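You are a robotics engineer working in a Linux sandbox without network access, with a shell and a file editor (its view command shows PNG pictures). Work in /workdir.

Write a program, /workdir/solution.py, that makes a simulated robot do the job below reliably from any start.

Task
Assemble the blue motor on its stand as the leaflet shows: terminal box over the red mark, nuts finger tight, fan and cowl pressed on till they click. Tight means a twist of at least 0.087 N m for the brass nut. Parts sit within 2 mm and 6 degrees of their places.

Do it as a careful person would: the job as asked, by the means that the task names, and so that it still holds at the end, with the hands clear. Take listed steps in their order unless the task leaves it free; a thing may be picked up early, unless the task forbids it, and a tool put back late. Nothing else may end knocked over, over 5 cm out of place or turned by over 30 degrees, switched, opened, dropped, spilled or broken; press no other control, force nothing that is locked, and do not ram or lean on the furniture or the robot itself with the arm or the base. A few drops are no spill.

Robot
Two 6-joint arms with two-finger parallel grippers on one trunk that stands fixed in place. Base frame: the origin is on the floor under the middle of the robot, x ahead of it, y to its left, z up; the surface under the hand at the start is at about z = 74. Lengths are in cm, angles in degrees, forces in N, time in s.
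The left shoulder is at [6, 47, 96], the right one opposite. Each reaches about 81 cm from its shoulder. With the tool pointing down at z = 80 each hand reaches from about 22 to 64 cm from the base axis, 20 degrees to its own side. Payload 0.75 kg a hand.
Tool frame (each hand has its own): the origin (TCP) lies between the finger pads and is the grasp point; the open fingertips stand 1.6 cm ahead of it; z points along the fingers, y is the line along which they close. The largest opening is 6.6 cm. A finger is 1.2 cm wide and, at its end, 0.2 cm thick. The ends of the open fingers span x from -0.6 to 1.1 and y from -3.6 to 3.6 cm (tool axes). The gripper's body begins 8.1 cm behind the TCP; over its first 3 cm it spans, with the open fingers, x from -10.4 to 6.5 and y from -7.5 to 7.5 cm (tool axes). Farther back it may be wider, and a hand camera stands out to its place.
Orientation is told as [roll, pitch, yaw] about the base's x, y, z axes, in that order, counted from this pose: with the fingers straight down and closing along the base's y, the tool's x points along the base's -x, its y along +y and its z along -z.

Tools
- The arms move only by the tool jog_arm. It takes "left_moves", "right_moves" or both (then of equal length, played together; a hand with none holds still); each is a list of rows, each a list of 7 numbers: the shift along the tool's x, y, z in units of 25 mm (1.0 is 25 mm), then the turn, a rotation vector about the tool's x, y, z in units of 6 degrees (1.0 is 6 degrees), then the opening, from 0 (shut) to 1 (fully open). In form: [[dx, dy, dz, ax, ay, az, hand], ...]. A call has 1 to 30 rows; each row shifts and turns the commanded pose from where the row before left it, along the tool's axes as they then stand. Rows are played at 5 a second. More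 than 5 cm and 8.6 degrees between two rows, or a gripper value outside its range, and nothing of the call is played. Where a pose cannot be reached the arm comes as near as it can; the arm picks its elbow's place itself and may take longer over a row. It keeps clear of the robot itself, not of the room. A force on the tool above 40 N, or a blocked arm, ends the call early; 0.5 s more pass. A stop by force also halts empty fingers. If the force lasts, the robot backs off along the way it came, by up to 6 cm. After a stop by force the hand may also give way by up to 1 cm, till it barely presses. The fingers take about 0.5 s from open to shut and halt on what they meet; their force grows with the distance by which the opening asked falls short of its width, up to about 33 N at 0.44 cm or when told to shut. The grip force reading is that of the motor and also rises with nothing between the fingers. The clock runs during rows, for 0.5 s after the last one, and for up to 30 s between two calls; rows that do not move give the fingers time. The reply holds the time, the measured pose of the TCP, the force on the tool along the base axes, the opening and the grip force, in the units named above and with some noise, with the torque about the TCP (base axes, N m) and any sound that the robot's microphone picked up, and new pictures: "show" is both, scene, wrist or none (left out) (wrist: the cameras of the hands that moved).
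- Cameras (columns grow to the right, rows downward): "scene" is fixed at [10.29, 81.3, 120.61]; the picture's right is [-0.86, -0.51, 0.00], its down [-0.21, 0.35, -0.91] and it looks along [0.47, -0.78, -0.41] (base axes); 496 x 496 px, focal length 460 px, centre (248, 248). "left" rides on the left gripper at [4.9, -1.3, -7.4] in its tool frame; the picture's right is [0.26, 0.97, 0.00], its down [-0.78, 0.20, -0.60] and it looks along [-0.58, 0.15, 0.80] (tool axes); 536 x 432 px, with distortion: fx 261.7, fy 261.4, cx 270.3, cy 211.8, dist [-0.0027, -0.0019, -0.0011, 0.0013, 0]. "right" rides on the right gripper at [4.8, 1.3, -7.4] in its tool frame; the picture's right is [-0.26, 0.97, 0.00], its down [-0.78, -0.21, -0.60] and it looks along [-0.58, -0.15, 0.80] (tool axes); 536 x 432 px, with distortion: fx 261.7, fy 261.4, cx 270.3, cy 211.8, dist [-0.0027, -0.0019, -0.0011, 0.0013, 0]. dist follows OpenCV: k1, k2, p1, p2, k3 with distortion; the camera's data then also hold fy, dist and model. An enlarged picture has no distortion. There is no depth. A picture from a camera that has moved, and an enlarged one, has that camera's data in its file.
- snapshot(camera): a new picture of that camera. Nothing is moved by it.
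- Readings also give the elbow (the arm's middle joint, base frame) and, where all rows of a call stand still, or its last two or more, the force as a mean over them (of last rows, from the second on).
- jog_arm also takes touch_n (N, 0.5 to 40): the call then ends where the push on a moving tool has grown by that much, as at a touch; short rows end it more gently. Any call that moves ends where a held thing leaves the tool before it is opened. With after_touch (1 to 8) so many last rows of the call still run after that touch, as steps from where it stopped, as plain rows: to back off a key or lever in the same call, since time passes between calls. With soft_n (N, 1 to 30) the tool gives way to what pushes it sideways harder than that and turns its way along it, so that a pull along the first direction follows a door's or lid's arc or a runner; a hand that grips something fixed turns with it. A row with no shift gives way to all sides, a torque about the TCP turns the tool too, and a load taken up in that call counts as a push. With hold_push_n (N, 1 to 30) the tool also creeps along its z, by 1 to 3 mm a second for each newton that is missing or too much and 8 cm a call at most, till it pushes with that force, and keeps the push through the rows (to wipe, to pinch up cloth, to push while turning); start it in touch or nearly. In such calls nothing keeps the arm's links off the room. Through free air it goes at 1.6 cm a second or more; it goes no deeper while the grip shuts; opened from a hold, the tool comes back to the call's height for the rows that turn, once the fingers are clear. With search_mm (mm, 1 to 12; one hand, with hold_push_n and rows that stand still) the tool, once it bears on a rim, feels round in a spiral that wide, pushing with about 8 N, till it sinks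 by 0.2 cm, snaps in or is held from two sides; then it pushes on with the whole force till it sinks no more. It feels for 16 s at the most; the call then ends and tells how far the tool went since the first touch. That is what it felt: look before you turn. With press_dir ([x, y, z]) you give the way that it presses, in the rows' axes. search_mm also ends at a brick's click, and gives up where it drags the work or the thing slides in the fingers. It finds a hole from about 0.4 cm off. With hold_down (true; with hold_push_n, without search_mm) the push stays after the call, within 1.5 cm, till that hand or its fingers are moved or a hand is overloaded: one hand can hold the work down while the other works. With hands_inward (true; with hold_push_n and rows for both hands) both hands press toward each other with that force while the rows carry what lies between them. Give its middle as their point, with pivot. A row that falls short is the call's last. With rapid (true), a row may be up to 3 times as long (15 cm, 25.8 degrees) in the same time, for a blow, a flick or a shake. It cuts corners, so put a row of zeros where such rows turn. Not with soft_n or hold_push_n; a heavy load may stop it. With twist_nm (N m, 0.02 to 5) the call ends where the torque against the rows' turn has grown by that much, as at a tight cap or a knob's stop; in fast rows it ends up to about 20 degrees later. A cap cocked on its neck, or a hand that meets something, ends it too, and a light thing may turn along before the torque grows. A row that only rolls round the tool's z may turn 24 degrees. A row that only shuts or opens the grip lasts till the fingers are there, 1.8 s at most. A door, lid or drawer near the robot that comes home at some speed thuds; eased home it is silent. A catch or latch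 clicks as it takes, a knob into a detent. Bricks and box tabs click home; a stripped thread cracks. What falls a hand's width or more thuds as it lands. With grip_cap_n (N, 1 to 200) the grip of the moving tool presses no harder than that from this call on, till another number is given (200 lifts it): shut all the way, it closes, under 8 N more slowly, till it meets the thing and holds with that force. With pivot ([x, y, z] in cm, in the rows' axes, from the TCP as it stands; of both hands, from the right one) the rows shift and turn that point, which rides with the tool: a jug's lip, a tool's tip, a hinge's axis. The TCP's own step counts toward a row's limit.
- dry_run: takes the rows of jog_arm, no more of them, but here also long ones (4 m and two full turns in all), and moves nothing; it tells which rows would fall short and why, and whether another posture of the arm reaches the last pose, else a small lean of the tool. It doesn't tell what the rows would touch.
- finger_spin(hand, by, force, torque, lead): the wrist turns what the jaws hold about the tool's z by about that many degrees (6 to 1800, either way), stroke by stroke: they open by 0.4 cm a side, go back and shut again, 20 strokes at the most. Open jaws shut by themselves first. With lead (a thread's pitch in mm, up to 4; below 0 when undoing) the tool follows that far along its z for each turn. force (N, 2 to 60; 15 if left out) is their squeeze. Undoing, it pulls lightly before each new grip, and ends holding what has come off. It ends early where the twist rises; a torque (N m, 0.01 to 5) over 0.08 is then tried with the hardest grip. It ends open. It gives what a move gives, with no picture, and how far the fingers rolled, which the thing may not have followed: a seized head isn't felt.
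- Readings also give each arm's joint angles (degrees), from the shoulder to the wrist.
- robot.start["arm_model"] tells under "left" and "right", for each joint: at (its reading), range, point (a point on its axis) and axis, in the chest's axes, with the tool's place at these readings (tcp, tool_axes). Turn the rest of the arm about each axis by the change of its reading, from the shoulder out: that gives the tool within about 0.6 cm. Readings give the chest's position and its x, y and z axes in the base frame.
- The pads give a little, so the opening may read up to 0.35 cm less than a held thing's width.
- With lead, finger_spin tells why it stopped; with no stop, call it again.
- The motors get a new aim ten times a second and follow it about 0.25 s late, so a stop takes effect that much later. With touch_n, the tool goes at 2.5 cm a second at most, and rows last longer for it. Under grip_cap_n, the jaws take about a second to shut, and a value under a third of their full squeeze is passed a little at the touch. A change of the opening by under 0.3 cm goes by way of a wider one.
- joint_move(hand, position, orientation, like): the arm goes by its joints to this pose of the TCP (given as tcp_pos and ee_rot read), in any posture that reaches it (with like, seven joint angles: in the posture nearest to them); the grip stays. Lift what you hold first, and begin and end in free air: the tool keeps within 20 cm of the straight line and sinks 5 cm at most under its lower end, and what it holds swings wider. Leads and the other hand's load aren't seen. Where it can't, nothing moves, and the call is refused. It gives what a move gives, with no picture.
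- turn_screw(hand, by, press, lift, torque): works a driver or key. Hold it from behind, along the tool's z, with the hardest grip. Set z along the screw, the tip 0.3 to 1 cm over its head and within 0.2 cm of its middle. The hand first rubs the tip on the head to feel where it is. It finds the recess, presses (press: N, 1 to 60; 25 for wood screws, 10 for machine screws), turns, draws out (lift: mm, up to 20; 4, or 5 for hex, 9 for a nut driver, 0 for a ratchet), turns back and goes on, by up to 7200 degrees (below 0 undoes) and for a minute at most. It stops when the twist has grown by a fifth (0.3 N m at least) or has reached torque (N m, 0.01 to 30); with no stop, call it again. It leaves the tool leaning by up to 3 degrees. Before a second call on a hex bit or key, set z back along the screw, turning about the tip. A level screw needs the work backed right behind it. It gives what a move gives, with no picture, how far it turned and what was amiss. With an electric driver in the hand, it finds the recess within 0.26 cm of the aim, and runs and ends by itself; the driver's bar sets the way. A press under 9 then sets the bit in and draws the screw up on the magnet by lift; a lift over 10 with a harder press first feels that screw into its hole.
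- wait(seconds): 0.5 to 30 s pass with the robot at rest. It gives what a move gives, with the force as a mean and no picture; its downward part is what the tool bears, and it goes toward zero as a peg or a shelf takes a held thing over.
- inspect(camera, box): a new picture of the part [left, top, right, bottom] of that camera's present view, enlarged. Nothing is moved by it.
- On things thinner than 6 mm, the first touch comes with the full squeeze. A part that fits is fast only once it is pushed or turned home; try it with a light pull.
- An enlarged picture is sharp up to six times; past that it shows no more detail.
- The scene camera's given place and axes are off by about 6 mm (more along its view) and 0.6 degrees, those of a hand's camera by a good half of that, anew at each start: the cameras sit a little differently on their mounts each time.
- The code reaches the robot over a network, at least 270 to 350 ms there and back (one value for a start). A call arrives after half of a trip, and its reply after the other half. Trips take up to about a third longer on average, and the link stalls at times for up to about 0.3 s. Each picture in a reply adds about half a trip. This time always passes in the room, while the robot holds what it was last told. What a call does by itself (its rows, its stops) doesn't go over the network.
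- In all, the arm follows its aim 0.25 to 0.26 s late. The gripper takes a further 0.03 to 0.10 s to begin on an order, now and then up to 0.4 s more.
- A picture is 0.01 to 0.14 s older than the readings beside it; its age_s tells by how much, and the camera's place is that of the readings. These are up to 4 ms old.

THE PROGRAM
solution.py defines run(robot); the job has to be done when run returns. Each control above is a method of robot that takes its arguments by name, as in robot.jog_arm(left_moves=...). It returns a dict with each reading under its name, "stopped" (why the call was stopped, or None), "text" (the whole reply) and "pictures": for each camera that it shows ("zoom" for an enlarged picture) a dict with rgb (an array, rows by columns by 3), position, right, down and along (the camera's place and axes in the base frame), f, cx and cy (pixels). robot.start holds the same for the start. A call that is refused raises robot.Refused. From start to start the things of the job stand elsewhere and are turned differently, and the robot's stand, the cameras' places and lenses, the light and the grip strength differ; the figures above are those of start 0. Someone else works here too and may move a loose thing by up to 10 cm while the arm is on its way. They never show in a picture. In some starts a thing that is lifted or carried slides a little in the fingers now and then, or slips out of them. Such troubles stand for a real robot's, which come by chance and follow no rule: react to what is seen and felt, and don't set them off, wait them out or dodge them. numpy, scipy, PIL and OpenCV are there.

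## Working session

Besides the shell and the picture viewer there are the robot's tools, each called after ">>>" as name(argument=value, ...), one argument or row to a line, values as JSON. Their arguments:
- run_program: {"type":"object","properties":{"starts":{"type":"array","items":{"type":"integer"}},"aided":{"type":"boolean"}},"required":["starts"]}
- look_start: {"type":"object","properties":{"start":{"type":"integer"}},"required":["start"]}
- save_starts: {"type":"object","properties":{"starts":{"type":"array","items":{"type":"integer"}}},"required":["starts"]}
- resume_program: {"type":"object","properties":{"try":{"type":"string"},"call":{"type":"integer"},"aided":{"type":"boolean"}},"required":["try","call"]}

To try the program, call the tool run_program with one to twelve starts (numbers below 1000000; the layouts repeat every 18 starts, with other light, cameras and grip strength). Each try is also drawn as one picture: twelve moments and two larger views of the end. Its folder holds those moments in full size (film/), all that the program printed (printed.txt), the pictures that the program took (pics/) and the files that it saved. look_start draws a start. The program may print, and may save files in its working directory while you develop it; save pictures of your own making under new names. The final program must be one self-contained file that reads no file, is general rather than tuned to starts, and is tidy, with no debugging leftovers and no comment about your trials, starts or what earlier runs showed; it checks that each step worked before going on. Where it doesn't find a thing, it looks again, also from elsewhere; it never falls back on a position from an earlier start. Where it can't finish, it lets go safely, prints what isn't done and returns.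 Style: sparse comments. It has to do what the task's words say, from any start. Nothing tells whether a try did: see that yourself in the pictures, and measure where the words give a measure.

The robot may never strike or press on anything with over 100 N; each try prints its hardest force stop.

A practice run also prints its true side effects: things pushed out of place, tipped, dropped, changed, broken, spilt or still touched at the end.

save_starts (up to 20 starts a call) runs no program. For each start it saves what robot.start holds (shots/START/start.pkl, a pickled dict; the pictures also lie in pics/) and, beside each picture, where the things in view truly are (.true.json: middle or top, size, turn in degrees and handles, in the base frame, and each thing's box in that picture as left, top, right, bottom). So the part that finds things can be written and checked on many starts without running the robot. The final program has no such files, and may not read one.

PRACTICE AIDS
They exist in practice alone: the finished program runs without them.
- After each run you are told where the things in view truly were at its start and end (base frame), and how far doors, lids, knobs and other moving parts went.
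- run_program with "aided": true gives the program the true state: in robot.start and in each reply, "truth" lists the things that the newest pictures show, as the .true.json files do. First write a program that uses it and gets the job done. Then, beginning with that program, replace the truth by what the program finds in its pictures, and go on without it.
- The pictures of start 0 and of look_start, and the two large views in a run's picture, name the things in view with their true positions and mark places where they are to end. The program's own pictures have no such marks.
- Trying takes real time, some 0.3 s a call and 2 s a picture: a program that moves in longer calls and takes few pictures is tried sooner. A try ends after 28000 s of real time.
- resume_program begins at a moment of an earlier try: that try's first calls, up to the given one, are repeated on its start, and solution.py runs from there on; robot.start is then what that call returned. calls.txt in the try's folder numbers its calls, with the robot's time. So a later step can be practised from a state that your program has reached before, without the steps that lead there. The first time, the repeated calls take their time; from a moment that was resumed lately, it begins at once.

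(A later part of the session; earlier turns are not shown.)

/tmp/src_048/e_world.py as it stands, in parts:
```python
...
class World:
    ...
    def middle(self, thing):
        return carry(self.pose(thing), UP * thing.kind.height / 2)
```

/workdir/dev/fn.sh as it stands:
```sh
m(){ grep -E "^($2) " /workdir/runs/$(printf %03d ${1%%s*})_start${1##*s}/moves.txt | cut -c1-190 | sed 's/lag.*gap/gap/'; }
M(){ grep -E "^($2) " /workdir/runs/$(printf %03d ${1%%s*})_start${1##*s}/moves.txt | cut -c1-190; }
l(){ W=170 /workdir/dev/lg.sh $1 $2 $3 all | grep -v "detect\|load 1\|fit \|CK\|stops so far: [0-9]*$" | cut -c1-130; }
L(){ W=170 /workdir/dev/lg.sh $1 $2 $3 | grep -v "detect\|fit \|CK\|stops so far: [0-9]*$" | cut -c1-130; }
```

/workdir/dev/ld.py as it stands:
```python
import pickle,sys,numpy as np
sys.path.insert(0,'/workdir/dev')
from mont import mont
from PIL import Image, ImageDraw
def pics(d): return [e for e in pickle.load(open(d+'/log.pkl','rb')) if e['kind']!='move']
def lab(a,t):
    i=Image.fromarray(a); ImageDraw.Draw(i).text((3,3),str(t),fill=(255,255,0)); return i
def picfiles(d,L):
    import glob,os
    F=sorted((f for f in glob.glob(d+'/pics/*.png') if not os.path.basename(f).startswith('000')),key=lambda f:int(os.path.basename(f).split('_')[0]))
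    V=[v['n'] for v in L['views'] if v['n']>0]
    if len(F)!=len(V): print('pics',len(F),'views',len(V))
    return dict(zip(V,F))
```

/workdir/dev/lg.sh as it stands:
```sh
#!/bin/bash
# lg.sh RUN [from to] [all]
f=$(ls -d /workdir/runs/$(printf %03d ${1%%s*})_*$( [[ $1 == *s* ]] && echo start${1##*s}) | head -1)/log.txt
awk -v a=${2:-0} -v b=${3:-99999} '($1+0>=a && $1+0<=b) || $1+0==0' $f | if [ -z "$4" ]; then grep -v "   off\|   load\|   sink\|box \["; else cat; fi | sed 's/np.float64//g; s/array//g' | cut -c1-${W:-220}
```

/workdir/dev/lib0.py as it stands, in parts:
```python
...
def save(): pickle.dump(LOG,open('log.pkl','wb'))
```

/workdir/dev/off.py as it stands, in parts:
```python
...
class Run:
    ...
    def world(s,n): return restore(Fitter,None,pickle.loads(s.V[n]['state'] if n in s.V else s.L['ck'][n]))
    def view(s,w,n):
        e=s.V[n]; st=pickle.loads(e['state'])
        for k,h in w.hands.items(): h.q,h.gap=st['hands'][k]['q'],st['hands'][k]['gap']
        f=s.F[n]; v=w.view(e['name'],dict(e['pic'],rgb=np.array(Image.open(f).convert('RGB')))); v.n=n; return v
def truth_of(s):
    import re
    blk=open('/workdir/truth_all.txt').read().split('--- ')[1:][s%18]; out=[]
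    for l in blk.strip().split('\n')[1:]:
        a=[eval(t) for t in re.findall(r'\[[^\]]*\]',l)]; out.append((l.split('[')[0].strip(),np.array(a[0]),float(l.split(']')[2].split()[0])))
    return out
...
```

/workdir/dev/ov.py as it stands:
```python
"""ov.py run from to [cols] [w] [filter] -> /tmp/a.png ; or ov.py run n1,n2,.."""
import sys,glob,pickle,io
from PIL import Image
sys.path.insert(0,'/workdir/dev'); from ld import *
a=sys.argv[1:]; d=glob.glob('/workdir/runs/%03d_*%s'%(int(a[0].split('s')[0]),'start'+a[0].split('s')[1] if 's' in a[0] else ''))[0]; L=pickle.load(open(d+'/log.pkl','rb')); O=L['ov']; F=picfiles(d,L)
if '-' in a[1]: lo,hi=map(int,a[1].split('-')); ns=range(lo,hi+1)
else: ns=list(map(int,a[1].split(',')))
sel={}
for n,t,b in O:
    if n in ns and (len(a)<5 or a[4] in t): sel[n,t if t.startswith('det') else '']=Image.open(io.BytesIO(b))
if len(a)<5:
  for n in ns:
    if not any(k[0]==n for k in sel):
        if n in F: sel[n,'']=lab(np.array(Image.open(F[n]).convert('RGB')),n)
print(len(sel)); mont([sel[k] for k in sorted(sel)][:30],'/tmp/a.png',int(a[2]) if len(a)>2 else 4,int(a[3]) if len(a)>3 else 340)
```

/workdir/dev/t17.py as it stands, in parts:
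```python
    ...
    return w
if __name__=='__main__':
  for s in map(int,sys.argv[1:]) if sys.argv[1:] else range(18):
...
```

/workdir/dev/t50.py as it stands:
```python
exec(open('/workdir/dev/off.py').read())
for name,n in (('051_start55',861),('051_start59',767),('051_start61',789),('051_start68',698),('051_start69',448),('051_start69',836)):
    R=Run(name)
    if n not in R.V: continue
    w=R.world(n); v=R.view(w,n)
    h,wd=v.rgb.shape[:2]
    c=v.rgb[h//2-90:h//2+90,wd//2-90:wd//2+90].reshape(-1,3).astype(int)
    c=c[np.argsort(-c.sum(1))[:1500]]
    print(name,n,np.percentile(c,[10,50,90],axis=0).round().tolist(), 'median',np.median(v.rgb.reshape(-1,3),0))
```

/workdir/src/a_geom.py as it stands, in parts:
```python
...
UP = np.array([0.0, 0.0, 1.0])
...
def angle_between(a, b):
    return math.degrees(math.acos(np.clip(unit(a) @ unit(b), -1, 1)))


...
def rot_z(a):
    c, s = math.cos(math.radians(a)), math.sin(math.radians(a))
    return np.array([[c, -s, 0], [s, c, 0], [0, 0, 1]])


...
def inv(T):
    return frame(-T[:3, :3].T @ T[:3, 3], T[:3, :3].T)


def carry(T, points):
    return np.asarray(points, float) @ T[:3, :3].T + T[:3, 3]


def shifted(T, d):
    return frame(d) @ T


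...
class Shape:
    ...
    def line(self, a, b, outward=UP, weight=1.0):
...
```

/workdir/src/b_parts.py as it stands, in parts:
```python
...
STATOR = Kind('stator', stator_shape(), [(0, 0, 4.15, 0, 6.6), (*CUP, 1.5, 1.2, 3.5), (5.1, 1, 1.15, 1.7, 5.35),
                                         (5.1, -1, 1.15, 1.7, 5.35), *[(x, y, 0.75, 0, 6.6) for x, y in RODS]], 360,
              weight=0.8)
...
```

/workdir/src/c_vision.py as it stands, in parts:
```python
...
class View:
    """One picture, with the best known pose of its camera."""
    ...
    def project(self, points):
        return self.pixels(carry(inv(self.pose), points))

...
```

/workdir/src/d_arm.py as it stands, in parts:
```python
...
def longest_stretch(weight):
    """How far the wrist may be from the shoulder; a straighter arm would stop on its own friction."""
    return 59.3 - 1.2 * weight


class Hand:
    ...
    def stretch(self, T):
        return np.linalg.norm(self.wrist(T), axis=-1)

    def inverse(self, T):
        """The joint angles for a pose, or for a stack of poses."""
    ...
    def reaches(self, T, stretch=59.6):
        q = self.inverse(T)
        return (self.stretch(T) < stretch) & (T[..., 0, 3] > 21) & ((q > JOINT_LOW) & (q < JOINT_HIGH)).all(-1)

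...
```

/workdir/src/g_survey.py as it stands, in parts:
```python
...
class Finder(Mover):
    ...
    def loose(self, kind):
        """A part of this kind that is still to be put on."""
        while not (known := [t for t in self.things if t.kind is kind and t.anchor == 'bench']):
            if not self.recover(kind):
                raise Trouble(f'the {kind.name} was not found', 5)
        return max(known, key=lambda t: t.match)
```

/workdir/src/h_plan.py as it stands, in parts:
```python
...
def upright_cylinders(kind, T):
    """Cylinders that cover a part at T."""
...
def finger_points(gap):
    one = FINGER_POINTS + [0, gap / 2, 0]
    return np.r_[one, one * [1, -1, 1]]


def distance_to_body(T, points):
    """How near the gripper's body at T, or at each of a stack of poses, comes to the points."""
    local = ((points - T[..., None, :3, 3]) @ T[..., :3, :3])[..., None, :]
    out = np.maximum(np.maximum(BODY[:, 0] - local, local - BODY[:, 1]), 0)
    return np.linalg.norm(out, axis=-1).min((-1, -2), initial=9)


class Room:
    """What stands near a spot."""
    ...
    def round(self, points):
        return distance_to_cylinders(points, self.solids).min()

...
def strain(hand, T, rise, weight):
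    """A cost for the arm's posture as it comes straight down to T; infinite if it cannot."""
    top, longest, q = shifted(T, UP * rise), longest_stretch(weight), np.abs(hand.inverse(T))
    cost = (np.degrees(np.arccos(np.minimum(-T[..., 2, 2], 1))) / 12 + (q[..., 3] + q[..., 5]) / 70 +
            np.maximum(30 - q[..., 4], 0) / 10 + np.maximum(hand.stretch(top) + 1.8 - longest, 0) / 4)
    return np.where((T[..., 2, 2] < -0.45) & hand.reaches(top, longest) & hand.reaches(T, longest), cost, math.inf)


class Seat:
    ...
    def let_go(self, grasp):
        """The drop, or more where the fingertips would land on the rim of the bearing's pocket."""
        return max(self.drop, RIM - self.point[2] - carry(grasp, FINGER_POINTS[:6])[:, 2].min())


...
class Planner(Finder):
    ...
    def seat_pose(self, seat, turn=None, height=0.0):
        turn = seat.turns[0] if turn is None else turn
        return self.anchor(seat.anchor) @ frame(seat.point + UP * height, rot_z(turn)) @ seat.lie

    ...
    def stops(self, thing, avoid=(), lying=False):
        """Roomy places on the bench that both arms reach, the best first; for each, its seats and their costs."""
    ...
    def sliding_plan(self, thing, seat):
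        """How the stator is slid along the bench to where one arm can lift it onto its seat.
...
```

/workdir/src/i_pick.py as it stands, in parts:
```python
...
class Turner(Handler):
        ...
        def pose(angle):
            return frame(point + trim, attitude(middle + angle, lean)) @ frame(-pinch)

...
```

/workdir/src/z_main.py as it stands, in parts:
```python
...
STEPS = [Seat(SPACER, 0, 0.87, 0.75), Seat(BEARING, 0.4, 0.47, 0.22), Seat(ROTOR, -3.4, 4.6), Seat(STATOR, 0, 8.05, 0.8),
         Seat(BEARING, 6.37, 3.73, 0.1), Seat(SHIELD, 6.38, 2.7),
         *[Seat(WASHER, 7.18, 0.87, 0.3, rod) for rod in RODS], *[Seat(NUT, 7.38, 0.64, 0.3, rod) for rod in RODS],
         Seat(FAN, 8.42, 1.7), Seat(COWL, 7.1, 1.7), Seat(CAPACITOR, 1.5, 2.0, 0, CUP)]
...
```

View /tmp/a.png

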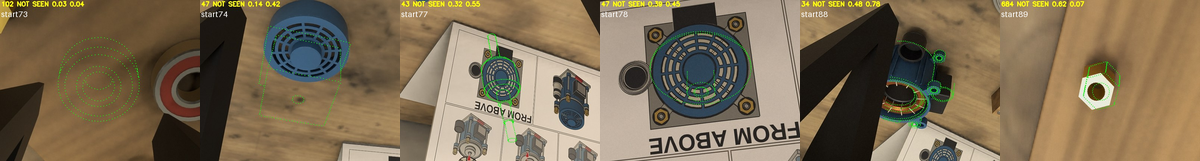

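```bash
cd /workdir && cat > dev/t62.py <<'EOF'
exec(open('/workdir/dev/off.py').read())
for name,n in (('052_start89',684),('052_start89',690)):
    R=Run(name)
    w=R.world(n); v=R.view(w,n)
    h,wd=v.rgb.shape[:2]
    c=v.rgb[h//2-90:h//2+90,wd//2-90:wd//2+90].reshape(-1,3).astype(int)
    c=c[np.argsort(-c.sum(1))[:2500]]
    print(name,n,np.percentile(c,[10,50,90],axis=0).round().tolist(), 'median',np.median(v.rgb.reshape(-1,3),0))
EOF
python dev/t62.py; python dev/t50.py; cat src/b_parts.py | sed -n 60,173p
```

```text
052_start89 684 [[232.0, 234.0, 217.0], [233.0, 236.0, 221.0], [240.0, 237.0, 224.0]] median [160. 127.  87.]
052_start89 690 [[237.0, 239.0, 220.0], [238.0, 241.0, 225.0], [244.0, 242.0, 228.0]] median [163. 130.  89.]
051_start55 861 [[242.0, 241.0, 179.0], [243.0, 243.0, 182.0], [249.0, 244.0, 186.0]] median [131. 106.  73.]
051_start59 767 [[254.0, 252.0, 180.0], [255.0, 254.0, 184.0], [255.0, 255.0, 188.0]] median [160. 123.  82.]
051_start61 789 [[254.0, 254.0, 164.0], [255.0, 255.0, 169.0], [255.0, 255.0, 173.0]] median [172. 136.  89.]
051_start68 698 [[245.0, 236.0, 171.0], [247.0, 238.0, 177.0], [250.0, 240.0, 184.0]] median [162. 124.  78.]
051_start69 448 [[254.0, 249.0, 155.0], [255.0, 251.0, 158.0], [255.0, 252.0, 163.0]] median [168. 129.  90.]
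051_start69 836 [[254.0, 254.0, 165.0], [255.0, 255.0, 170.0], [255.0, 255.0, 174.0]] median [184. 144. 102.]
    s = Shape(0.15).turned([(0, 0), (0.5, 0), (0.5, 4.65), (1.65, 4.65), (2.0, 5.1), (2.0, 7.96), (1.7, 8.37, 0.5),
                            (0.7, 8.38), (0.7, 9.68), (0.5, 9.7, 0.5), (0.5, 11.68), (0.4, 11.72, 0.5), (0.4, 13.46),
                            (0, 13.5)])
    return s.paint('dim', 2.05, 7.2).paint('dim', 2.05, 6.0).paint('pale', 1.3, 8.45)


def capacitor_shape():
    s = Shape(0.15).turned([(0, 0), (1.25, 0), (1.25, 3.58), (1.25, 4.39), (1.25, 5.05), (1.05, 5.21), (0, 5.21)])
    return s.paint('dark', 0.6, 5.26).paint('dark', 1.3, 4.0).paint('pale', 1.3, 2.2)


def bearing_shape():
    s = Shape(0.1).turned([(0.5, 0, 0.5), (1.3, 0, 0.5), (1.3, 0.79), (1.08, 0.81, 1.5), (0.71, 0.81), (0.51, 0.78),
                           (0.5, 0, 0)])
    return s.paint('red', 0.9, 0.85)


def spacer_shape():
    s = Shape(0.1).turned([(0.72, 0, 0), (1.25, 0), (1.25, 0.4), (0.8, 0.4), (0.72, 0, 0)])
    return s.paint('brass', 1.02, 0.44)


def washer_shape():
    s = Shape(0.08).turned([(0.68, 0.025, 0.3), (0.68, 0.175, 0.5), (0.655, 0.2), (0.345, 0.2), (0.32, 0.175, 0),
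                            (0.32, 0.025, 0.4)])
    return s.paint('grey', 0.53, 0.24)


def nut_shape():
    """The flats face x."""
    corners = [rot_z(30 + 60 * i)[:2, 0] * 0.693 for i in range(6)]
    s = Shape(0.07).prism(corners, 0, 1.1, (0.7, 0.7, 1)).turned([(0.4, 1.1, 0), (0.315, 1.1, 1.5), (0, 1.1)])
    return s.paint('brass', 0.47, 1.14)


def block_shape():
    s = Shape(0.3).box(-3.45, 3.45, -3.45, 3.45, 0.2, 5.35, (0.5, 0.3, 0.5)).box(-4.4, 4.4, -4.4, 4.4, 0, 0.2, (0, 0, 1))
    s.turned([(1, 5.35, 0), (0.58, 5.35, 3), (0, 5.35)])
    return s.paint('dark', 0.2, 5.4).paint('brown', 2.0, 5.4)


def fingertip_shape(side):
    """One finger's end in the tool's frame, with the jaws shut."""
    tip = np.array([(-0.17, -0.02, 1.58), (0.83, -0.02, 1.58), (0.83, 0.15, 1.58), (-0.17, 0.15, 1.58)]) * [1, side, 1]
    top = np.array([(-0.97, 0.2, -0.6), (1.25, 0.2, -0.6), (1.25, 1.15, -0.6), (-0.97, 1.15, -0.6)]) * [1, side, 1]
    s = Shape(0.1).hull(np.r_[tip, top])
    for i in range(4):
        s.line(tip[i], top[i], np.sign(tip[i] - tip.mean(0)))
        s.line(tip[i], tip[i - 1], unit(tip[i] + tip[i - 1] - 2 * tip.mean(0)) + UP)
    return s


FINGERTIPS = {side: fingertip_shape(side) for side in (-1, 1)}
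# Sections of a finger: z, x from, x to, y from, y to.
FINGER = np.array([(1.58, -0.17, 0.83, 0, 0.17), (-0.6, -0.97, 1.25, 0.2, 1.15), (-3.2, -1.9, 1.85, 0.4, 2.0),
                   (-4.0, -2.2, 2.6, 0.45, 2.15), (-5.6, -2.4, 2.6, 0.45, 2.15), (-7.3, -1.9, 1.9, 0.45, 2.3)])
FINGER_POINTS = np.array([(x0 + (x1 - x0) * t, y, z) for a, b in zip(FINGER, FINGER[1:])
                          for z, x0, x1, y0, y1 in np.linspace(a, b, int((a[0] - b[0]) / 0.5), endpoint=False)
                          for t in np.linspace(0, 1, int(2.5 + (x1 - x0) / 0.8)) for y in (y0, y1)])
# Boxes round the gripper's body and cameras: least and greatest x, y, z.
BODY = np.array([[(-3.7, -7.6, -12), (3.7, 7.6, -7.3)], [(3.5, -2.3, -11), (6.6, 2.3, -6.2)],
                 [(-11.9, -2.5, -16), (-3, 2.5, -8.6)], [(-4, -4, -24), (4, 4, -12)]])
BODY_CORNERS = np.array([(box[i, 0], box[j, 1], box[k, 2]) for box in BODY for i, j, k in np.ndindex(2, 2, 2)])


class Kind:
    """A sort of part. Its bulk is a list of upright cylinders: x, y, radius, z from, z to.

    It may stand at any of its levels, the usual one first, or lie with its axis `lying` above one.
    """

    def __init__(self, name, shape, bulk, period=0, levels=(BENCH,), lying=None, weight=0.0, least_match=0.57):
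        self.name, self.shape, self.period, self.levels, self.lying = name, shape, period, levels, lying
        self.bulk, self.weight, self.least_match = np.array(bulk, float), weight, least_match
        self.radius = float(max(np.hypot(x, y) + r for x, y, r, _, _ in bulk))
        self.height = float(self.bulk[:, 4].max())
        self.span = math.hypot(self.radius, self.height / 2)
        self.relay = 2.5 if self.span > 2 and name != 'rotor' else 12
        self.cloud = np.concatenate([ring(r, z, int(5 + 4 * r)) + [x, y, 0] for x, y, r, z0, z1 in bulk
                                     for z in np.linspace(z0, z1, int(2 + (z1 - z0) / 2))])


SMALL_LEVELS = (TRAY_TOP, BENCH)
STAND = Kind('stand', stand_shape(), [(0, 0, 1.72, 0, 0.87), (0, 0, 7.3, -4, 0), *[(x, y, 0.28, 0, 8.05) for x, y in RODS],
                                      *[(1.25 * x, 1.25 * y, 3.2, -4, -0.5) for x, y in RODS]], 360, (DECK,))
STATOR = Kind('stator', stator_shape(), [(0, 0, 4.15, 0, 6.6), (*CUP, 1.5, 1.2, 3.5), (5.1, 1, 1.15, 1.7, 5.35),
                                         (5.1, -1, 1.15, 1.7, 5.35), *[(x, y, 0.75, 0, 6.6) for x, y in RODS]], 360,
              weight=0.8)
SHIELD = Kind('end shield', shield_shape(), [(0, 0, 4.2, 0, 0.8), (0, 0, 3.88, 0, 1.1), (0, 0, 1.8, 0, 2.1),
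                                             *[(x, y, 0.72, 0.2, 0.8) for x, y in RODS]], 90, (BENCH + 0.13,))
COWL = Kind('cowl', cowl_shape(), [(0, 0, 4.2, 0, 3.1), (0, 0, 1.5, 3.1, 4.1)], least_match=0.68)
FAN = Kind('fan', fan_shape(), [(0, 0, 3.4, 0, 1.15), (0, 0, 0.9, 0, 2.1)], least_match=0.68)
ROTOR = Kind('rotor', rotor_shape(), [(0, 0, 0.5, 0, 13.5), (0, 0, 2.0, 4.7, 8.35)], 0, (BENCH, BENCH + 0.7), 2.0, 0.35)
CAPACITOR = Kind('capacitor', capacitor_shape(), [(0, 0, 1.25, 0, 5.2)], lying=1.25, least_match=0.76)
BEARING = Kind('bearing', bearing_shape(), [(0, 0, 1.3, 0, 0.8)], 0, SMALL_LEVELS, least_match=0.66)
SPACER = Kind('spacer ring', spacer_shape(), [(0, 0, 1.25, 0, 0.4)], 0, (TRAY_TOP + 0.7, *SMALL_LEVELS), least_match=0.62)
WASHER = Kind('washer', washer_shape(), [(0, 0, 0.7, 0, 0.2)], 0, (TRAY_TOP + 0.9, *SMALL_LEVELS), least_match=0.74)
NUT = Kind('nut', nut_shape(), [(0, 0, 0.69, 0, 1.1)], 60, SMALL_LEVELS, lying=0.6, least_match=0.74)
BLOCK = Kind('wooden block', block_shape(), [(0, 0, 5.8, 0, 0.2), *[(x / 2, y / 2, 2.3, 0, 5.35) for x, y in RODS]], 90)
NEEDED = {STATOR: 1, COWL: 1, SHIELD: 1, FAN: 1, ROTOR: 1, CAPACITOR: 1, BLOCK: 1, BEARING: 2, SPACER: 1, NUT: 4, WASHER: 4}


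def spread(xy, z, tilt, turn):
    return np.diag(np.square([xy, xy, z, tilt, tilt, turn]))


class Thing:
    """A part and its pose, told relative to what carries it: 'bench', 'stand', 'left' or 'right'."""

    def __init__(self, kind, anchor, local, doubt=None, shape=None):
        self.kind, self.anchor, self.local, self.doubt = kind, anchor, local, doubt
        self.shape = shape or kind.shape
        self.match = self.seen = self.tint = 0.0
        self.sight = UP
```

```bash
cd /workdir && . dev/fn.sh; L 52s88 160 176 | cut -c1-200 | head; cat dev/t21.py; cat > dev/t63.py <<'EOF'
exec(open('/workdir/dev/off.py').read())
R=Run('052_start88'); w=R.world(max(R.L['ck']))
def draw(w,paths=(),extra=(),name='/tmp/a.png'):
    S=8; im=np.full((60*S,100*S,3),255,np.uint8)
    P=lambda x,y:(int((55-y)*S),int((80-x)*S))
    for T in paths:
        for c in upright_cylinders(STATOR,T): cv2.circle(im,P(*c[:2]),int(c[2]*S),(255,180,180),1)
    for t in [w.stand]+w.things:
        for c in upright_cylinders(t.kind,w.pose(t)): cv2.circle(im,P(*c[:2]),int(c[2]*S),(0,0,0),1)
        if t.kind.span>2: cv2.putText(im,t.kind.name,P(*w.middle(t)[:2]),0,0.4,(0,0,255))
    for c in w.trays: cv2.circle(im,P(*c[:2]),int(c[2]*S),(0,150,0),1)
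    cv2.rectangle(im,P(*w.bench[0]),P(*w.bench[1]),(150,150,150),1)
    for h in w.hands.values():
        for r in (56,66,76): cv2.circle(im,P(*h.shoulder[:2]),r*S,(200,200,255),1)
    for e in extra: cv2.circle(im,P(*e[:2]),3,(255,0,0),-1)
    Image.fromarray(im).save(name)
if __name__=='__main__':
    st=w.loose(STATOR); legs,inway=w.sliding_plan(st,STEPS[3]); path=[T for _,P in legs for T in P]
    av=np.concatenate([upright_cylinders(STATOR, T) for T in path]) + [0, 0, 2.2, -2, 0]
    ss=[s for s in w.stops(inway[0],av)]; print([(s[0][0].point,len(s)) for s in ss if s],len(ss))
    draw(w,path,[s[0][0].point for s in ss if s])
EOF
python dev/t63.py
```

```text
169 down [ 0.2  -0.09  0.  ] 0.00
173 SITS rotor 0 0.56 0.74 0.99
174 legs [('right', ([33.68,  3.79]), 163), ('left', ([33.68,  3.79]), 163)] ['end shield']
174 TROUBLE there is no room for the end shield
174 legs [('right', ([33.68,  3.79]), 163), ('left', ([33.68,  3.79]), 163)] ['end shield']
174 TROUBLE there is no room for the end shield
174 legs [('right', ([33.68,  3.79]), 163), ('left', ([33.68,  3.79]), 163)] ['end shield']
174 TROUBLE there is no room for the end shield
174 legs [('right', ([33.68,  3.79]), 163), ('left', ([33.68,  3.79]), 163)] ['end shield']
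174 TROUBLE there is no room for the end shield
"""offline plan of the whole job"""
exec(open('/workdir/dev/t17.py').read().split("if __name__")[0])
for s in map(int,sys.argv[1:]) if sys.argv[1:] else range(18):
    w=world(s); out=[]; t0=time.time()
    w.things.append(Thing(NUT,'bench',next(t for t in w.things if t.kind is NUT).local.copy())); extra=w.things[-1]; extra.local[2,3]-=30
    for seat in STEPS:
        t=next((t for t in w.things if t.kind is seat.kind and t.anchor=='bench'),None)
        if t is None: out.append('-'); continue
        o=seat.kind.name[:3]+':'
        if t is extra: t.local[2,3]+=30
        try:
          for leg in range(6):
            u=t
            if t.kind is STATOR:
                legs,way=w.sliding_plan(t,seat); p,P=legs[0]
                if way: u,p=way[0],w.aside(way[0],[T for _,Q in legs for T in Q]); o+=u.kind.name[:3]
            else: p=w.plan(t,seat)
            o+='%s%d'%(p.hand.name[0].upper(),angle_between(p.grasp[:3,2],-UP)+.5)
            if u.kind is STATOR and len(legs)>1: u.local=P[-1]
            elif p.seat is seat: break
            else: u.local=w.seat_pose(p.seat)
            o+='(%d,%d)'%tuple(u.local[:2,3])
          t.anchor,t.local='stand',frame(seat.point)
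          if t.kind is NUT: h,l,m,st=w.longest_stroke(t,w.seat_pose(seat,0,.55)[:3,3]); o+='~%s%d/%d'%(h.name[0].upper(),l,st)
        except Trouble as e: o+='XXXX'
        t.anchor,t.local='stand',frame(seat.point); out.append(o)
    print(s,*out,'%.0fs'%(time.time()-t0),flush=True)
[(array([64.64,  0.06, 74.13]), 3), (array([63.14,  3.06, 74.13]), 2)] 2
```

View /tmp/a.png

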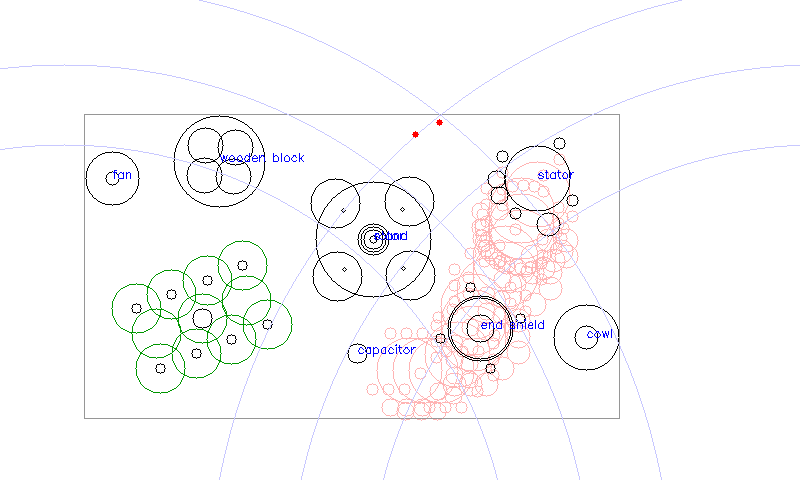

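```bash
cd /workdir && cat > dev/t64.py <<'EOF'
exec(open('/workdir/dev/off.py').read())
print(open('/workdir/truth_all.txt').read().split('--- ')[17][:1900])
for s in range(18):
    tr=truth_of(s); st=[t for t in tr if 'stand' in t[0]][0]
    print(s,st[1][:2],st[2],[(t[0][:8],(rot_z(-st[2])@(t[1]-st[1]))[:2].round().tolist()) for t in tr if any(k in t[0] for k in ('leaf','spare','bench','table'))])
EOF
python dev/t64.py | cut -c1-170
```

```text
16 [42.51, 36.9, 103.4] [35.12, -3.02, 98.45] [-0.01, -0.0, 96.01] [ 48.64  92.41 113.14] [-0.0457 -0.9455 -0.3225] 479.5 261.7 (432, 536, 3) (496, 496, 3)
   rotor [59.6, 27.1, 81.4] [4.0, 4.0, 13.5] -93.0 0 [74.7, 88.2] 
   spacer ring [38.3, 35.2, 75.9] [2.5, 2.5, 0.4] -69.0 0 [75.7, 76.1] 
   ball bearing [40.1, 29.5, 75.4] [2.6, 2.6, 0.8] -69.0 0 [75.0, 75.8] 
   ball bearing [42.3, 23.9, 75.4] [2.6, 2.6, 0.8] -69.0 0 [75.0, 75.8] 
   stator [55.7, -12.1, 77.3] [11.8, 10.6, 6.6] -168.0 0 [74.0, 80.6] 
   end shield [38.7, -5.4, 75.1] [8.9, 8.9, 2.1] -122.0 0 [74.0, 76.1] 
   run capacitor [35.4, 10.1, 76.6] [2.5, 2.5, 5.2] 170.0 0 [74.0, 79.2] 
   tie rod washer [41.4, 37.7, 76.0] [1.4, 1.4, 0.2] -69.0 0 [75.9, 76.1] 
   tie rod washer [43.2, 33.2, 76.0] [1.4, 1.4, 0.2] -69.0 0 [75.9, 76.1] 
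   tie rod washer [44.9, 28.7, 76.0] [1.4, 1.4, 0.2] -69.0 0 [75.9, 76.1] 
   tie rod washer [46.7, 24.3, 76.0] [1.4, 1.4, 0.2] -69.0 0 [75.9, 76.1] 
   cooling fan [57.8, 40.5, 75.0] [6.8, 6.8, 2.1] -96.0 0 [74.0, 76.1] 
   fan cowl [37.4, -18.7, 76.1] [8.4, 8.4, 4.1] 88.0 0 [74.0, 78.1] 
   brass nut [34.0, 34.8, 75.5] [1.2, 1.4, 1.1] -69.0 0 [75.0, 76.1] 
   brass nut [35.7, 30.3, 75.5] [1.2, 1.4, 1.1] -52.0 0 [75.0, 76.1] 
   brass nut [37.5, 25.8, 75.5] [1.2, 1.4, 1.1] -35.0 0 [75.0, 76.1] 

  File "/workdir/dev/t64.py", line 4, in <module>
    tr=truth_of(s); st=[t for t in tr if 'stand' in t[0]][0]
                       ~~~~~~~~~~~~~~~~~~~~~~~~~~~~~~~~~~^^^
IndexError: list index out of range
```

```bash
cd /workdir && python - <<'EOF'
from PIL import Image
import glob
ims=[Image.open(sorted(glob.glob(f'runs/052_start{s}/film/*.png'))[0]).convert('RGB') for s in (88,72,89,83)]
print(ims[0].size)
w,h=ims[0].size; k=500/w
M=Image.new('RGB',(1000,int(2*h*k)))
for i,im in enumerate(ims): M.paste(im.resize((500,int(h*k))),(500*(i%2),int(h*k)*(i//2)))
M.save('/tmp/a.png')
EOF
```

```text
(640, 400)
```

View /tmp/a.png

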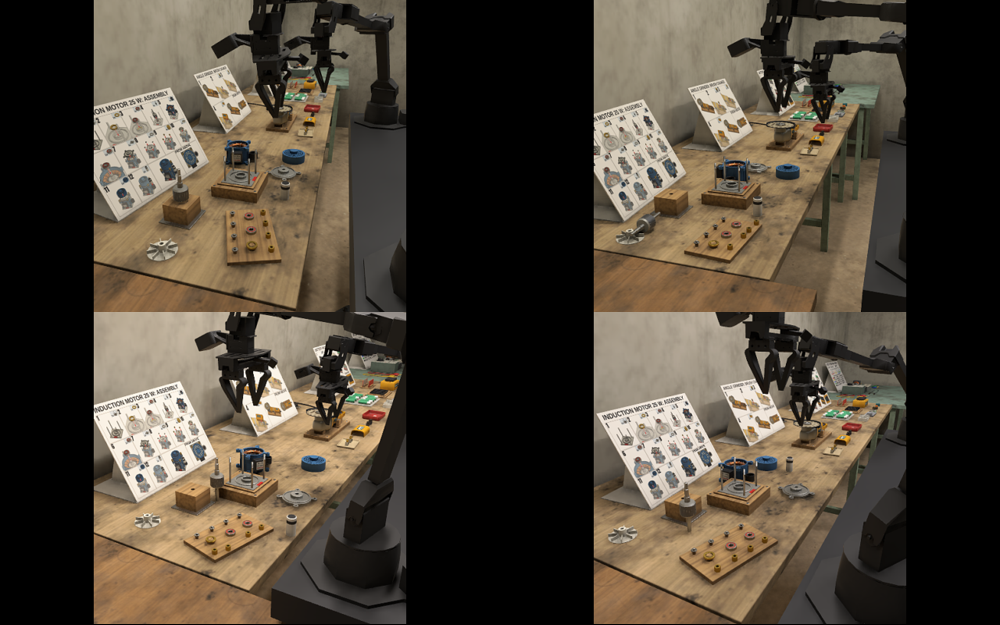

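```bash
cd /workdir && cat > dev/t64.py <<'EOF'
exec(open('/workdir/dev/off.py').read())
ims=[]
for s in (16,0,17,11,5,13):
    st=pickle.load(open(f'/workdir/shots/{s}/start.pkl','rb')); v=View(st['pictures']['scene'])
    X,Y=np.meshgrid(np.arange(90,15,-.5),np.arange(60,-90,-.33),indexing='ij')
    uv=v.project(np.c_[X.ravel(),Y.ravel(),np.full(X.size,74.)]).reshape(*X.shape,2).astype(np.float32)
    im=cv2.remap(v.rgb,uv,None,cv2.INTER_LINEAR)
    ylow=min(t[1][1] for t in truth_of(s) if t[0] in('stator','fan cowl','end shield'))-4.2
    for y in (ylow,ylow-17): cv2.line(im,(int((60-y)/.33),0),(int((60-y)/.33),150),(255,0,0),1)
    ims.append(im)
Image.fromarray(np.vstack([np.hstack(ims[i:i+2]) for i in (0,2,4)])).save('/tmp/a.png')
EOF
python dev/t64.py
```

```text
(no output)
```

View /tmp/a.png

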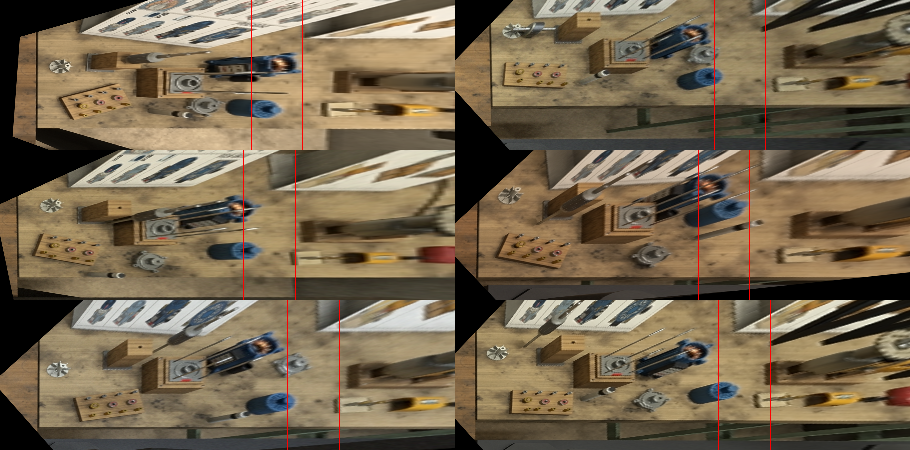

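```bash
cd /workdir && . dev/fn.sh; L 52s78 925 1230 | grep -v "stops so far" | cut -c1-110 | head -50; l 52s78 945 985 | cut -c1-90 | head -44
```

```text
931 gap 2.32 for 2.50
933 taken [-0.11  0.06 -0.02 -0.53  0.03 -0.05] [ 0.  -0.7 -6.2]
933 bring inf 165
970 bring inf 165
1003 bring inf 165
1032 TROUBLE the capacitor does not go on
1032 bring 0.84 330
1045 plan capacitor 6.47 left 8.00 [0.   5.85 1.5 ]
1054 gap 2.34 for 2.50
1056 taken [-0.07  0.01 -0.02 -0.01 -0.96 -0.28] [ 0.6 -1.5 -5.5]
1056 bring 5.50 120
1063 TROUBLE the capacitor is not seen in the fingers
1064 bring 0.68 330
1074 plan capacitor 6.47 left 8.00 [0.   5.85 1.5 ]
1083 gap 2.34 for 2.50
1085 taken [ 0.11  0.02 -0.03 -0.21 -0.63 -0.15] [ 1.3 -2.9 -5.1]
1085 bring 5.11 120
1087 bring inf 330
1111 bring inf 330
1134 bring inf 330
1156 TROUBLE the capacitor does not go on
1156 bring 2.53 30
1167 plan capacitor 6.52 left 8.00 [0.   5.85 1.5 ]
1170 TROUBLE the capacitor is no longer where it was
1175 FOUND capacitor [28.28 -1.84 75.35] 0.77
1175 plan capacitor 12.01 right 60.00 [0.   5.85 1.5 ]
1184 gap 2.36 for 2.50
1186 taken [ 0.05  0.01  0.19 -0.21 -1.38  0.04] [ 9.  10.7 -4.8]
1186 bring 7.13 255
1212 down [0.03 0.05 0.03] 0
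1216 SITS capacitor 0 0.93 0.73 0.78
1221 END real 3871 cpu 206 clock 2397.30
945    load 0 0 0.85 0.77 0.61
945    off [-0.08  0.27 -1.1 ] [0.66 0.8  1.98] 10.30
946    off [-0.07  0.31 -1.12] [0.69 0.45 0.7 ] 10.00
947    off [-0.24  0.34 -0.93] [1.02 0.79 0.46] 15.10
948    off [-0.18  0.32 -0.89] [0.36 0.25 0.14] 16.00
949    off [-0.29  0.36 -0.77] [0.64 0.54 0.29] 20.10
950    off [-0.42  0.26 -1.94] [0.42 0.9  0.51] -3.40
951    off [-0.24  0.17 -1.09] [0.76 1.09 0.59] 0.40
952    off [-0.04  0.13 -1.37] [0.4  0.72 0.54] 0.40
953    off [-0.4  -0.   -1.11] [1.1  1.3  0.34] 4.30
954    off [-0.16  0.06 -1.24] [0.33 0.51 0.41] 2.00
955    off [-0.34  0.15 -0.98] [0.82 1.02 0.4 ] 10.20
956    off [-0.42  0.13 -1.81] [0.82 1.15 0.61] -3.50
957    off [-0.39  0.1  -2.41] [0.67 1.14 0.33] 2.40
958    off [-0.35  0.   -2.11] [ 0.65  0.85 -0.05] 2.70
959    off [-0.28  0.16 -1.05] [0.84 1.17 0.31] 6.80
960    off [-0.12  0.21 -1.04] [0.11 0.16 0.59] 4.50
961    off [-0.26  0.26 -0.88] [0.42 0.32 0.25] 8.50
961    sink [-0.01  0.37 -1.43] [ 1.4 -3.4  8.5]
961    sink [-0.01  0.37 -3.63] [ 1.4 -3.4  8.5]
962    sink [-0.06  0.42 -3.52] [ 4.5 -5.5 10.5]
963    sink [ 0.13  0.62 -3.23] [ 3.1 -5.1  8.2]
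964    sink [ 0.12  0.64 -3.22] [-5.4  1.5  5.7]
965    sink [ 0.11  0.66 -3.2 ] [ 0.  -2.4 11.2]
966    sink [ 0.41  1.   -2.59] [ 2.4 -5.8  7.6]
967    sink [ 0.43  1.01 -2.58] [-1.  -2.9  8. ]
968    sink [ 0.4   1.03 -2.58] [ 2.7 -4.1 12.5]
969    sink [ 0.04  1.04 -2.52] [-0.4 -2.8  8.9]
970 bring inf 165
972    load 0 0 0.85 0.61 0.53
972    off [ 0.07 -0.11 -0.7 ] [-1.31 -0.91  0.18] -0.80
973    off [-0.03  0.08 -0.58] [0.3  0.22 0.05] 1.10
974    off [-0.1   0.11 -0.49] [0.55 0.35 0.09] 0.40
975    off [-0.12  0.12 -0.47] [0.72 0.64 0.33] 2.70
976    off [ 0.1   0.14 -0.71] [0.36 0.16 0.27] -1.30
977    off [-0.15 -0.03 -0.62] [0.75 0.57 0.11] 3.20
978    off [-0.1  -0.03 -0.56] [-0.07  0.13 -0.12] 2.10
979    off [-0.15 -0.01 -0.51] [ 0.02  0.21 -0.21] 3.50
980    off [-0.25  0.05 -0.27] [ 0.14  0.48 -0.08] 7.10
981    load 0 0 0.88 0.59 0.60
981    off [-0.27  0.03 -1.14] [ 0.13  0.5  -0.08] 7.10
982    off [-0.3   0.07 -1.09] [0.69 1.22 0.46] 10.20
983    off [-0.19  0.15 -1.11] [0.32 0.71 0.7 ] 7.50
984    off [-0.25  0.19 -0.99] [0.59 0.98 0.67] 10.30
```

```bash
cd /workdir && for d in runs/05[12]_start*; do awk -v d=${d##*_} '/ plan /{k=$3} /bring inf/{printf "%s:%s:%s ", d,$1,k}' $d/log.txt; done; echo; cat > dev/t65.py <<'EOF'
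exec(open('/workdir/dev/off.py').read())
R=Run('052_start78')
for n in (933,1085,1087):
    m=min(k for k in R.V if k>n); w=R.world(m); h=w.hands['left']; t=h.load; seat=STEPS[-1]; g=inv(t.local)
    room=Room(w,w.seat_pose(seat)[:3,3],t)
    poses=np.array([w.seat_pose(seat,turn,0.3) for turn in seat.turns])@g
    c=strain(h,poses,3.5,0); print(n,m,angle_between(g[:3,2],-UP))
    for turn,T,k in zip(seat.turns,poses,c):
        f=room.round(carry(T,finger_points(2.9)))
        if f>-0.25: print('  ',turn,round(float(k),1),round(h.stretch(shifted(T,UP*3.5)),2),h.inverse(T).round(),round(f,2),round(distance_to_body(T,room.cloud),1))
EOF
python dev/t65.py; . dev/fn.sh; l 52s78 1056 1063 | cut -c1-90;  W=200 dev/lg.sh 52s78 1063 1063 all | grep load;  python dev/ov.py 52s78 1058,1063,1087,1158,1162 5 220
```

```text
start55:307:stator start59:320:washer start59:406:washer start61:250:bearing start61:358:washer start61:571:nut start62:884:capacitor start68:408:washer start68:803:nut start69:259:bearing start69:336:washer start69:363:washer start73:194:stator start73:441:washer start74:1078:capacitor start74:1120:capacitor start74:1168:capacitor start74:1230:capacitor start74:1262:capacitor start74:1284:capacitor start76:242:stator start77:332:washer start78:933:capacitor start78:970:capacitor start78:1003:capacitor start78:1087:capacitor start78:1111:capacitor start78:1134:capacitor start79:361:washer start79:421:washer start83:228:stator start89:218:stator 
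933 936 8.049178159955668
   120 1.8 58.86 [ 40.  53.  44.   7.  78. -51.] -0.0 1.6
   285 inf 61.6 [ 45.  69.  13.  -7. 101. 118.] 0.2 4.4
   300 inf 62.19 [ 45.  69.  13.  -6. 103. 133.] 0.69 4.5
   315 inf 62.67 [ 44.  69.  13.  -5. 104. 147.] 0.21 4.4
1085 1087 7.376187379135387
   105 inf 59.6 [ 40.  56.  38.   7.  83. -66.] -0.16 1.7
   120 1.8 59.11 [ 41.  54.  42.   6.  79. -51.] 0.28 1.7
   135 1.5 58.71 [ 41.  53.  45.   4.  77. -35.] -0.17 1.7
   285 inf 61.47 [ 44.  69.  13.  -7. 101. 118.] -0.1 4.3
   300 inf 61.94 [ 44.  69.  13.  -6. 103. 132.] 0.44 4.3
   315 inf 62.32 [ 44.  69.  13.  -4. 104. 147.] -0.09 4.3
1087 1090 23.222196396091917
   75 inf 61.35 [ 51.  71.  13. -23. 101. -90.] 0.11 4.2
   90 inf 63.46 [ 50.  71.  13. -21. 106. -76.] 0.51 4.2
   105 inf 65.32 [ 49.  71.  13. -19. 110. -63.] 0.9 4.3
   120 inf 66.84 [ 47.  71.  13. -15. 114. -49.] 1.28 4.3
   135 inf 67.93 [ 46.  71.  13. -10. 117. -34.] 0.96 4.2
   150 inf 68.55 [ 44.  71.  13.  -4. 118. -20.] 0.56 3.9
   165 inf 68.67 [ 42.  71.  13.   2. 118.  -5.] 0.1 3.8
1056    load 0 0 0.86 0.96 0.77
1056 taken [-0.07  0.01 -0.02 -0.01 -0.96 -0.28] [ 0.6 -1.5 -5.5]
1056 bring 5.50 120
1058    load 0 0 0.90 0.51 0.47
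1058    off [-0.25 -0.38 -2.04] [-0.63  0.6  -0.16] 1.40
1059    off [ 0.3  -0.17 -0.33] [-0.73 -0.21  0.2 ] 0.20
1060    off [-0.02  0.05 -0.25] [-0.21  0.32  0.27] 1.20
1061    off [-0.11  0.04 -0.18] [-0.11  0.52  0.45] 1.90
1062    off [0.04 0.17 0.16] [-0.03  0.11  0.55] -0.80
1063    load 0 0 0.94 0.17 0.25
1063 TROUBLE the capacitor is not seen in the fingers
1063    load 0 0 0.94 0.17 0.25
1063    load 1 0 0.93 0.17 0.26
1063    load 1 6 0.91 0.17 0.26
1063    load 1 -6 0.93 0.16 0.26
1063    load 1 13 0.55 0.05 0.26
1063    load 1 -13 0.82 0.17 0.27
1063    load 1 21 0.52 0.05 0.26
1063    load 1 -21 0.52 0.09 0.32
1063    load 1 30 0.33 0.05 0.31
1063    load 1 -30 0.65 0.32 0.44
3
```

View /tmp/a.png

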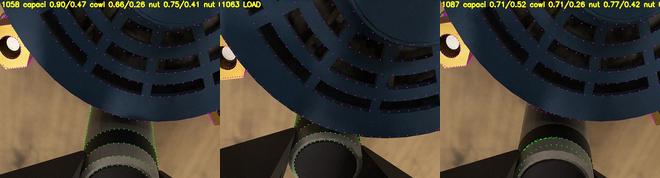

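```bash
cd /workdir && cat > dev/t65.py <<'EOF'
exec(open('/workdir/dev/off.py').read())
for name,n in (('051_start55',307),('052_start73',194),('052_start76',242),('052_start83',228),('052_start89',218),('052_start74',1078),('052_start74',1230),('052_start77',332),('052_start79',361),('052_start79',421),('051_start61',250),('051_start61',571),('051_start68',803),('051_start69',259)):
    R=Run(name)
    m=min(k for k in R.V if k>n); w=R.world(m); h=next(h for h in w.hands.values() if h.load); t=h.load; seat=STEPS[w.done]; g=inv(t.local)
    room=Room(w,w.seat_pose(seat)[:3,3],t)
    poses=np.array([w.seat_pose(seat,turn,seat.let_go(g)+0.3) for turn in seat.turns])@g
    rise=seat.entry-seat.drop+1.5
    rows=[]
    for turn,T in zip(seat.turns,poses):
        f=room.round(carry(T,finger_points(h.grip.loose-0.2))); b=distance_to_body(T,room.cloud); s=h.stretch(shifted(T,UP*rise))-longest_stretch(t.kind.weight)
        rows.append((max(0,s)/5+max(0,.05-f)+max(0,.4-b)+9*(not h.reaches(T,70)),turn,s,f,b))
    print(name,n,t.kind.name,round(angle_between(g[:3,2],-UP)),np.round(min(rows),2))
EOF
python dev/t65.py
```

```text
051_start55 307 stator 17 [ 0.    0.   -1.24  0.21  3.85]
052_start73 194 stator 19 [ 0.01  0.   -1.79  0.04  4.01]
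052_start76 242 stator 19 [  0.05   0.   -13.44  -0.     3.79]
052_start83 228 stator 24 [ 0.09  0.   -0.74 -0.04  3.49]
052_start89 218 stator 19 [ 0.06  0.   -9.18 -0.01  3.77]
052_start74 1078 capacitor 8 [  0.05 150.    -0.37  -0.     1.74]
052_start74 1230 capacitor 16 [ 0.66 90.    0.33 -0.55  3.88]
052_start77 332 washer 3 [  0.08 165.     0.38   0.32   6.35]
052_start79 361 washer 1 [  0.04 315.     0.21   0.17   6.45]
052_start79 421 washer 3 [  0.08 165.     0.38   0.3    6.37]
051_start61 250 bearing 3 [  0.07 180.     0.34   0.54   5.59]
051_start61 571 nut 3 [  0.06 165.     0.28   0.63   7.02]
051_start68 803 nut 39 [  0.04 330.     0.19   0.62   2.22]
051_start69 259 bearing 4 [  0.06 180.     0.29   0.5    5.51]
```

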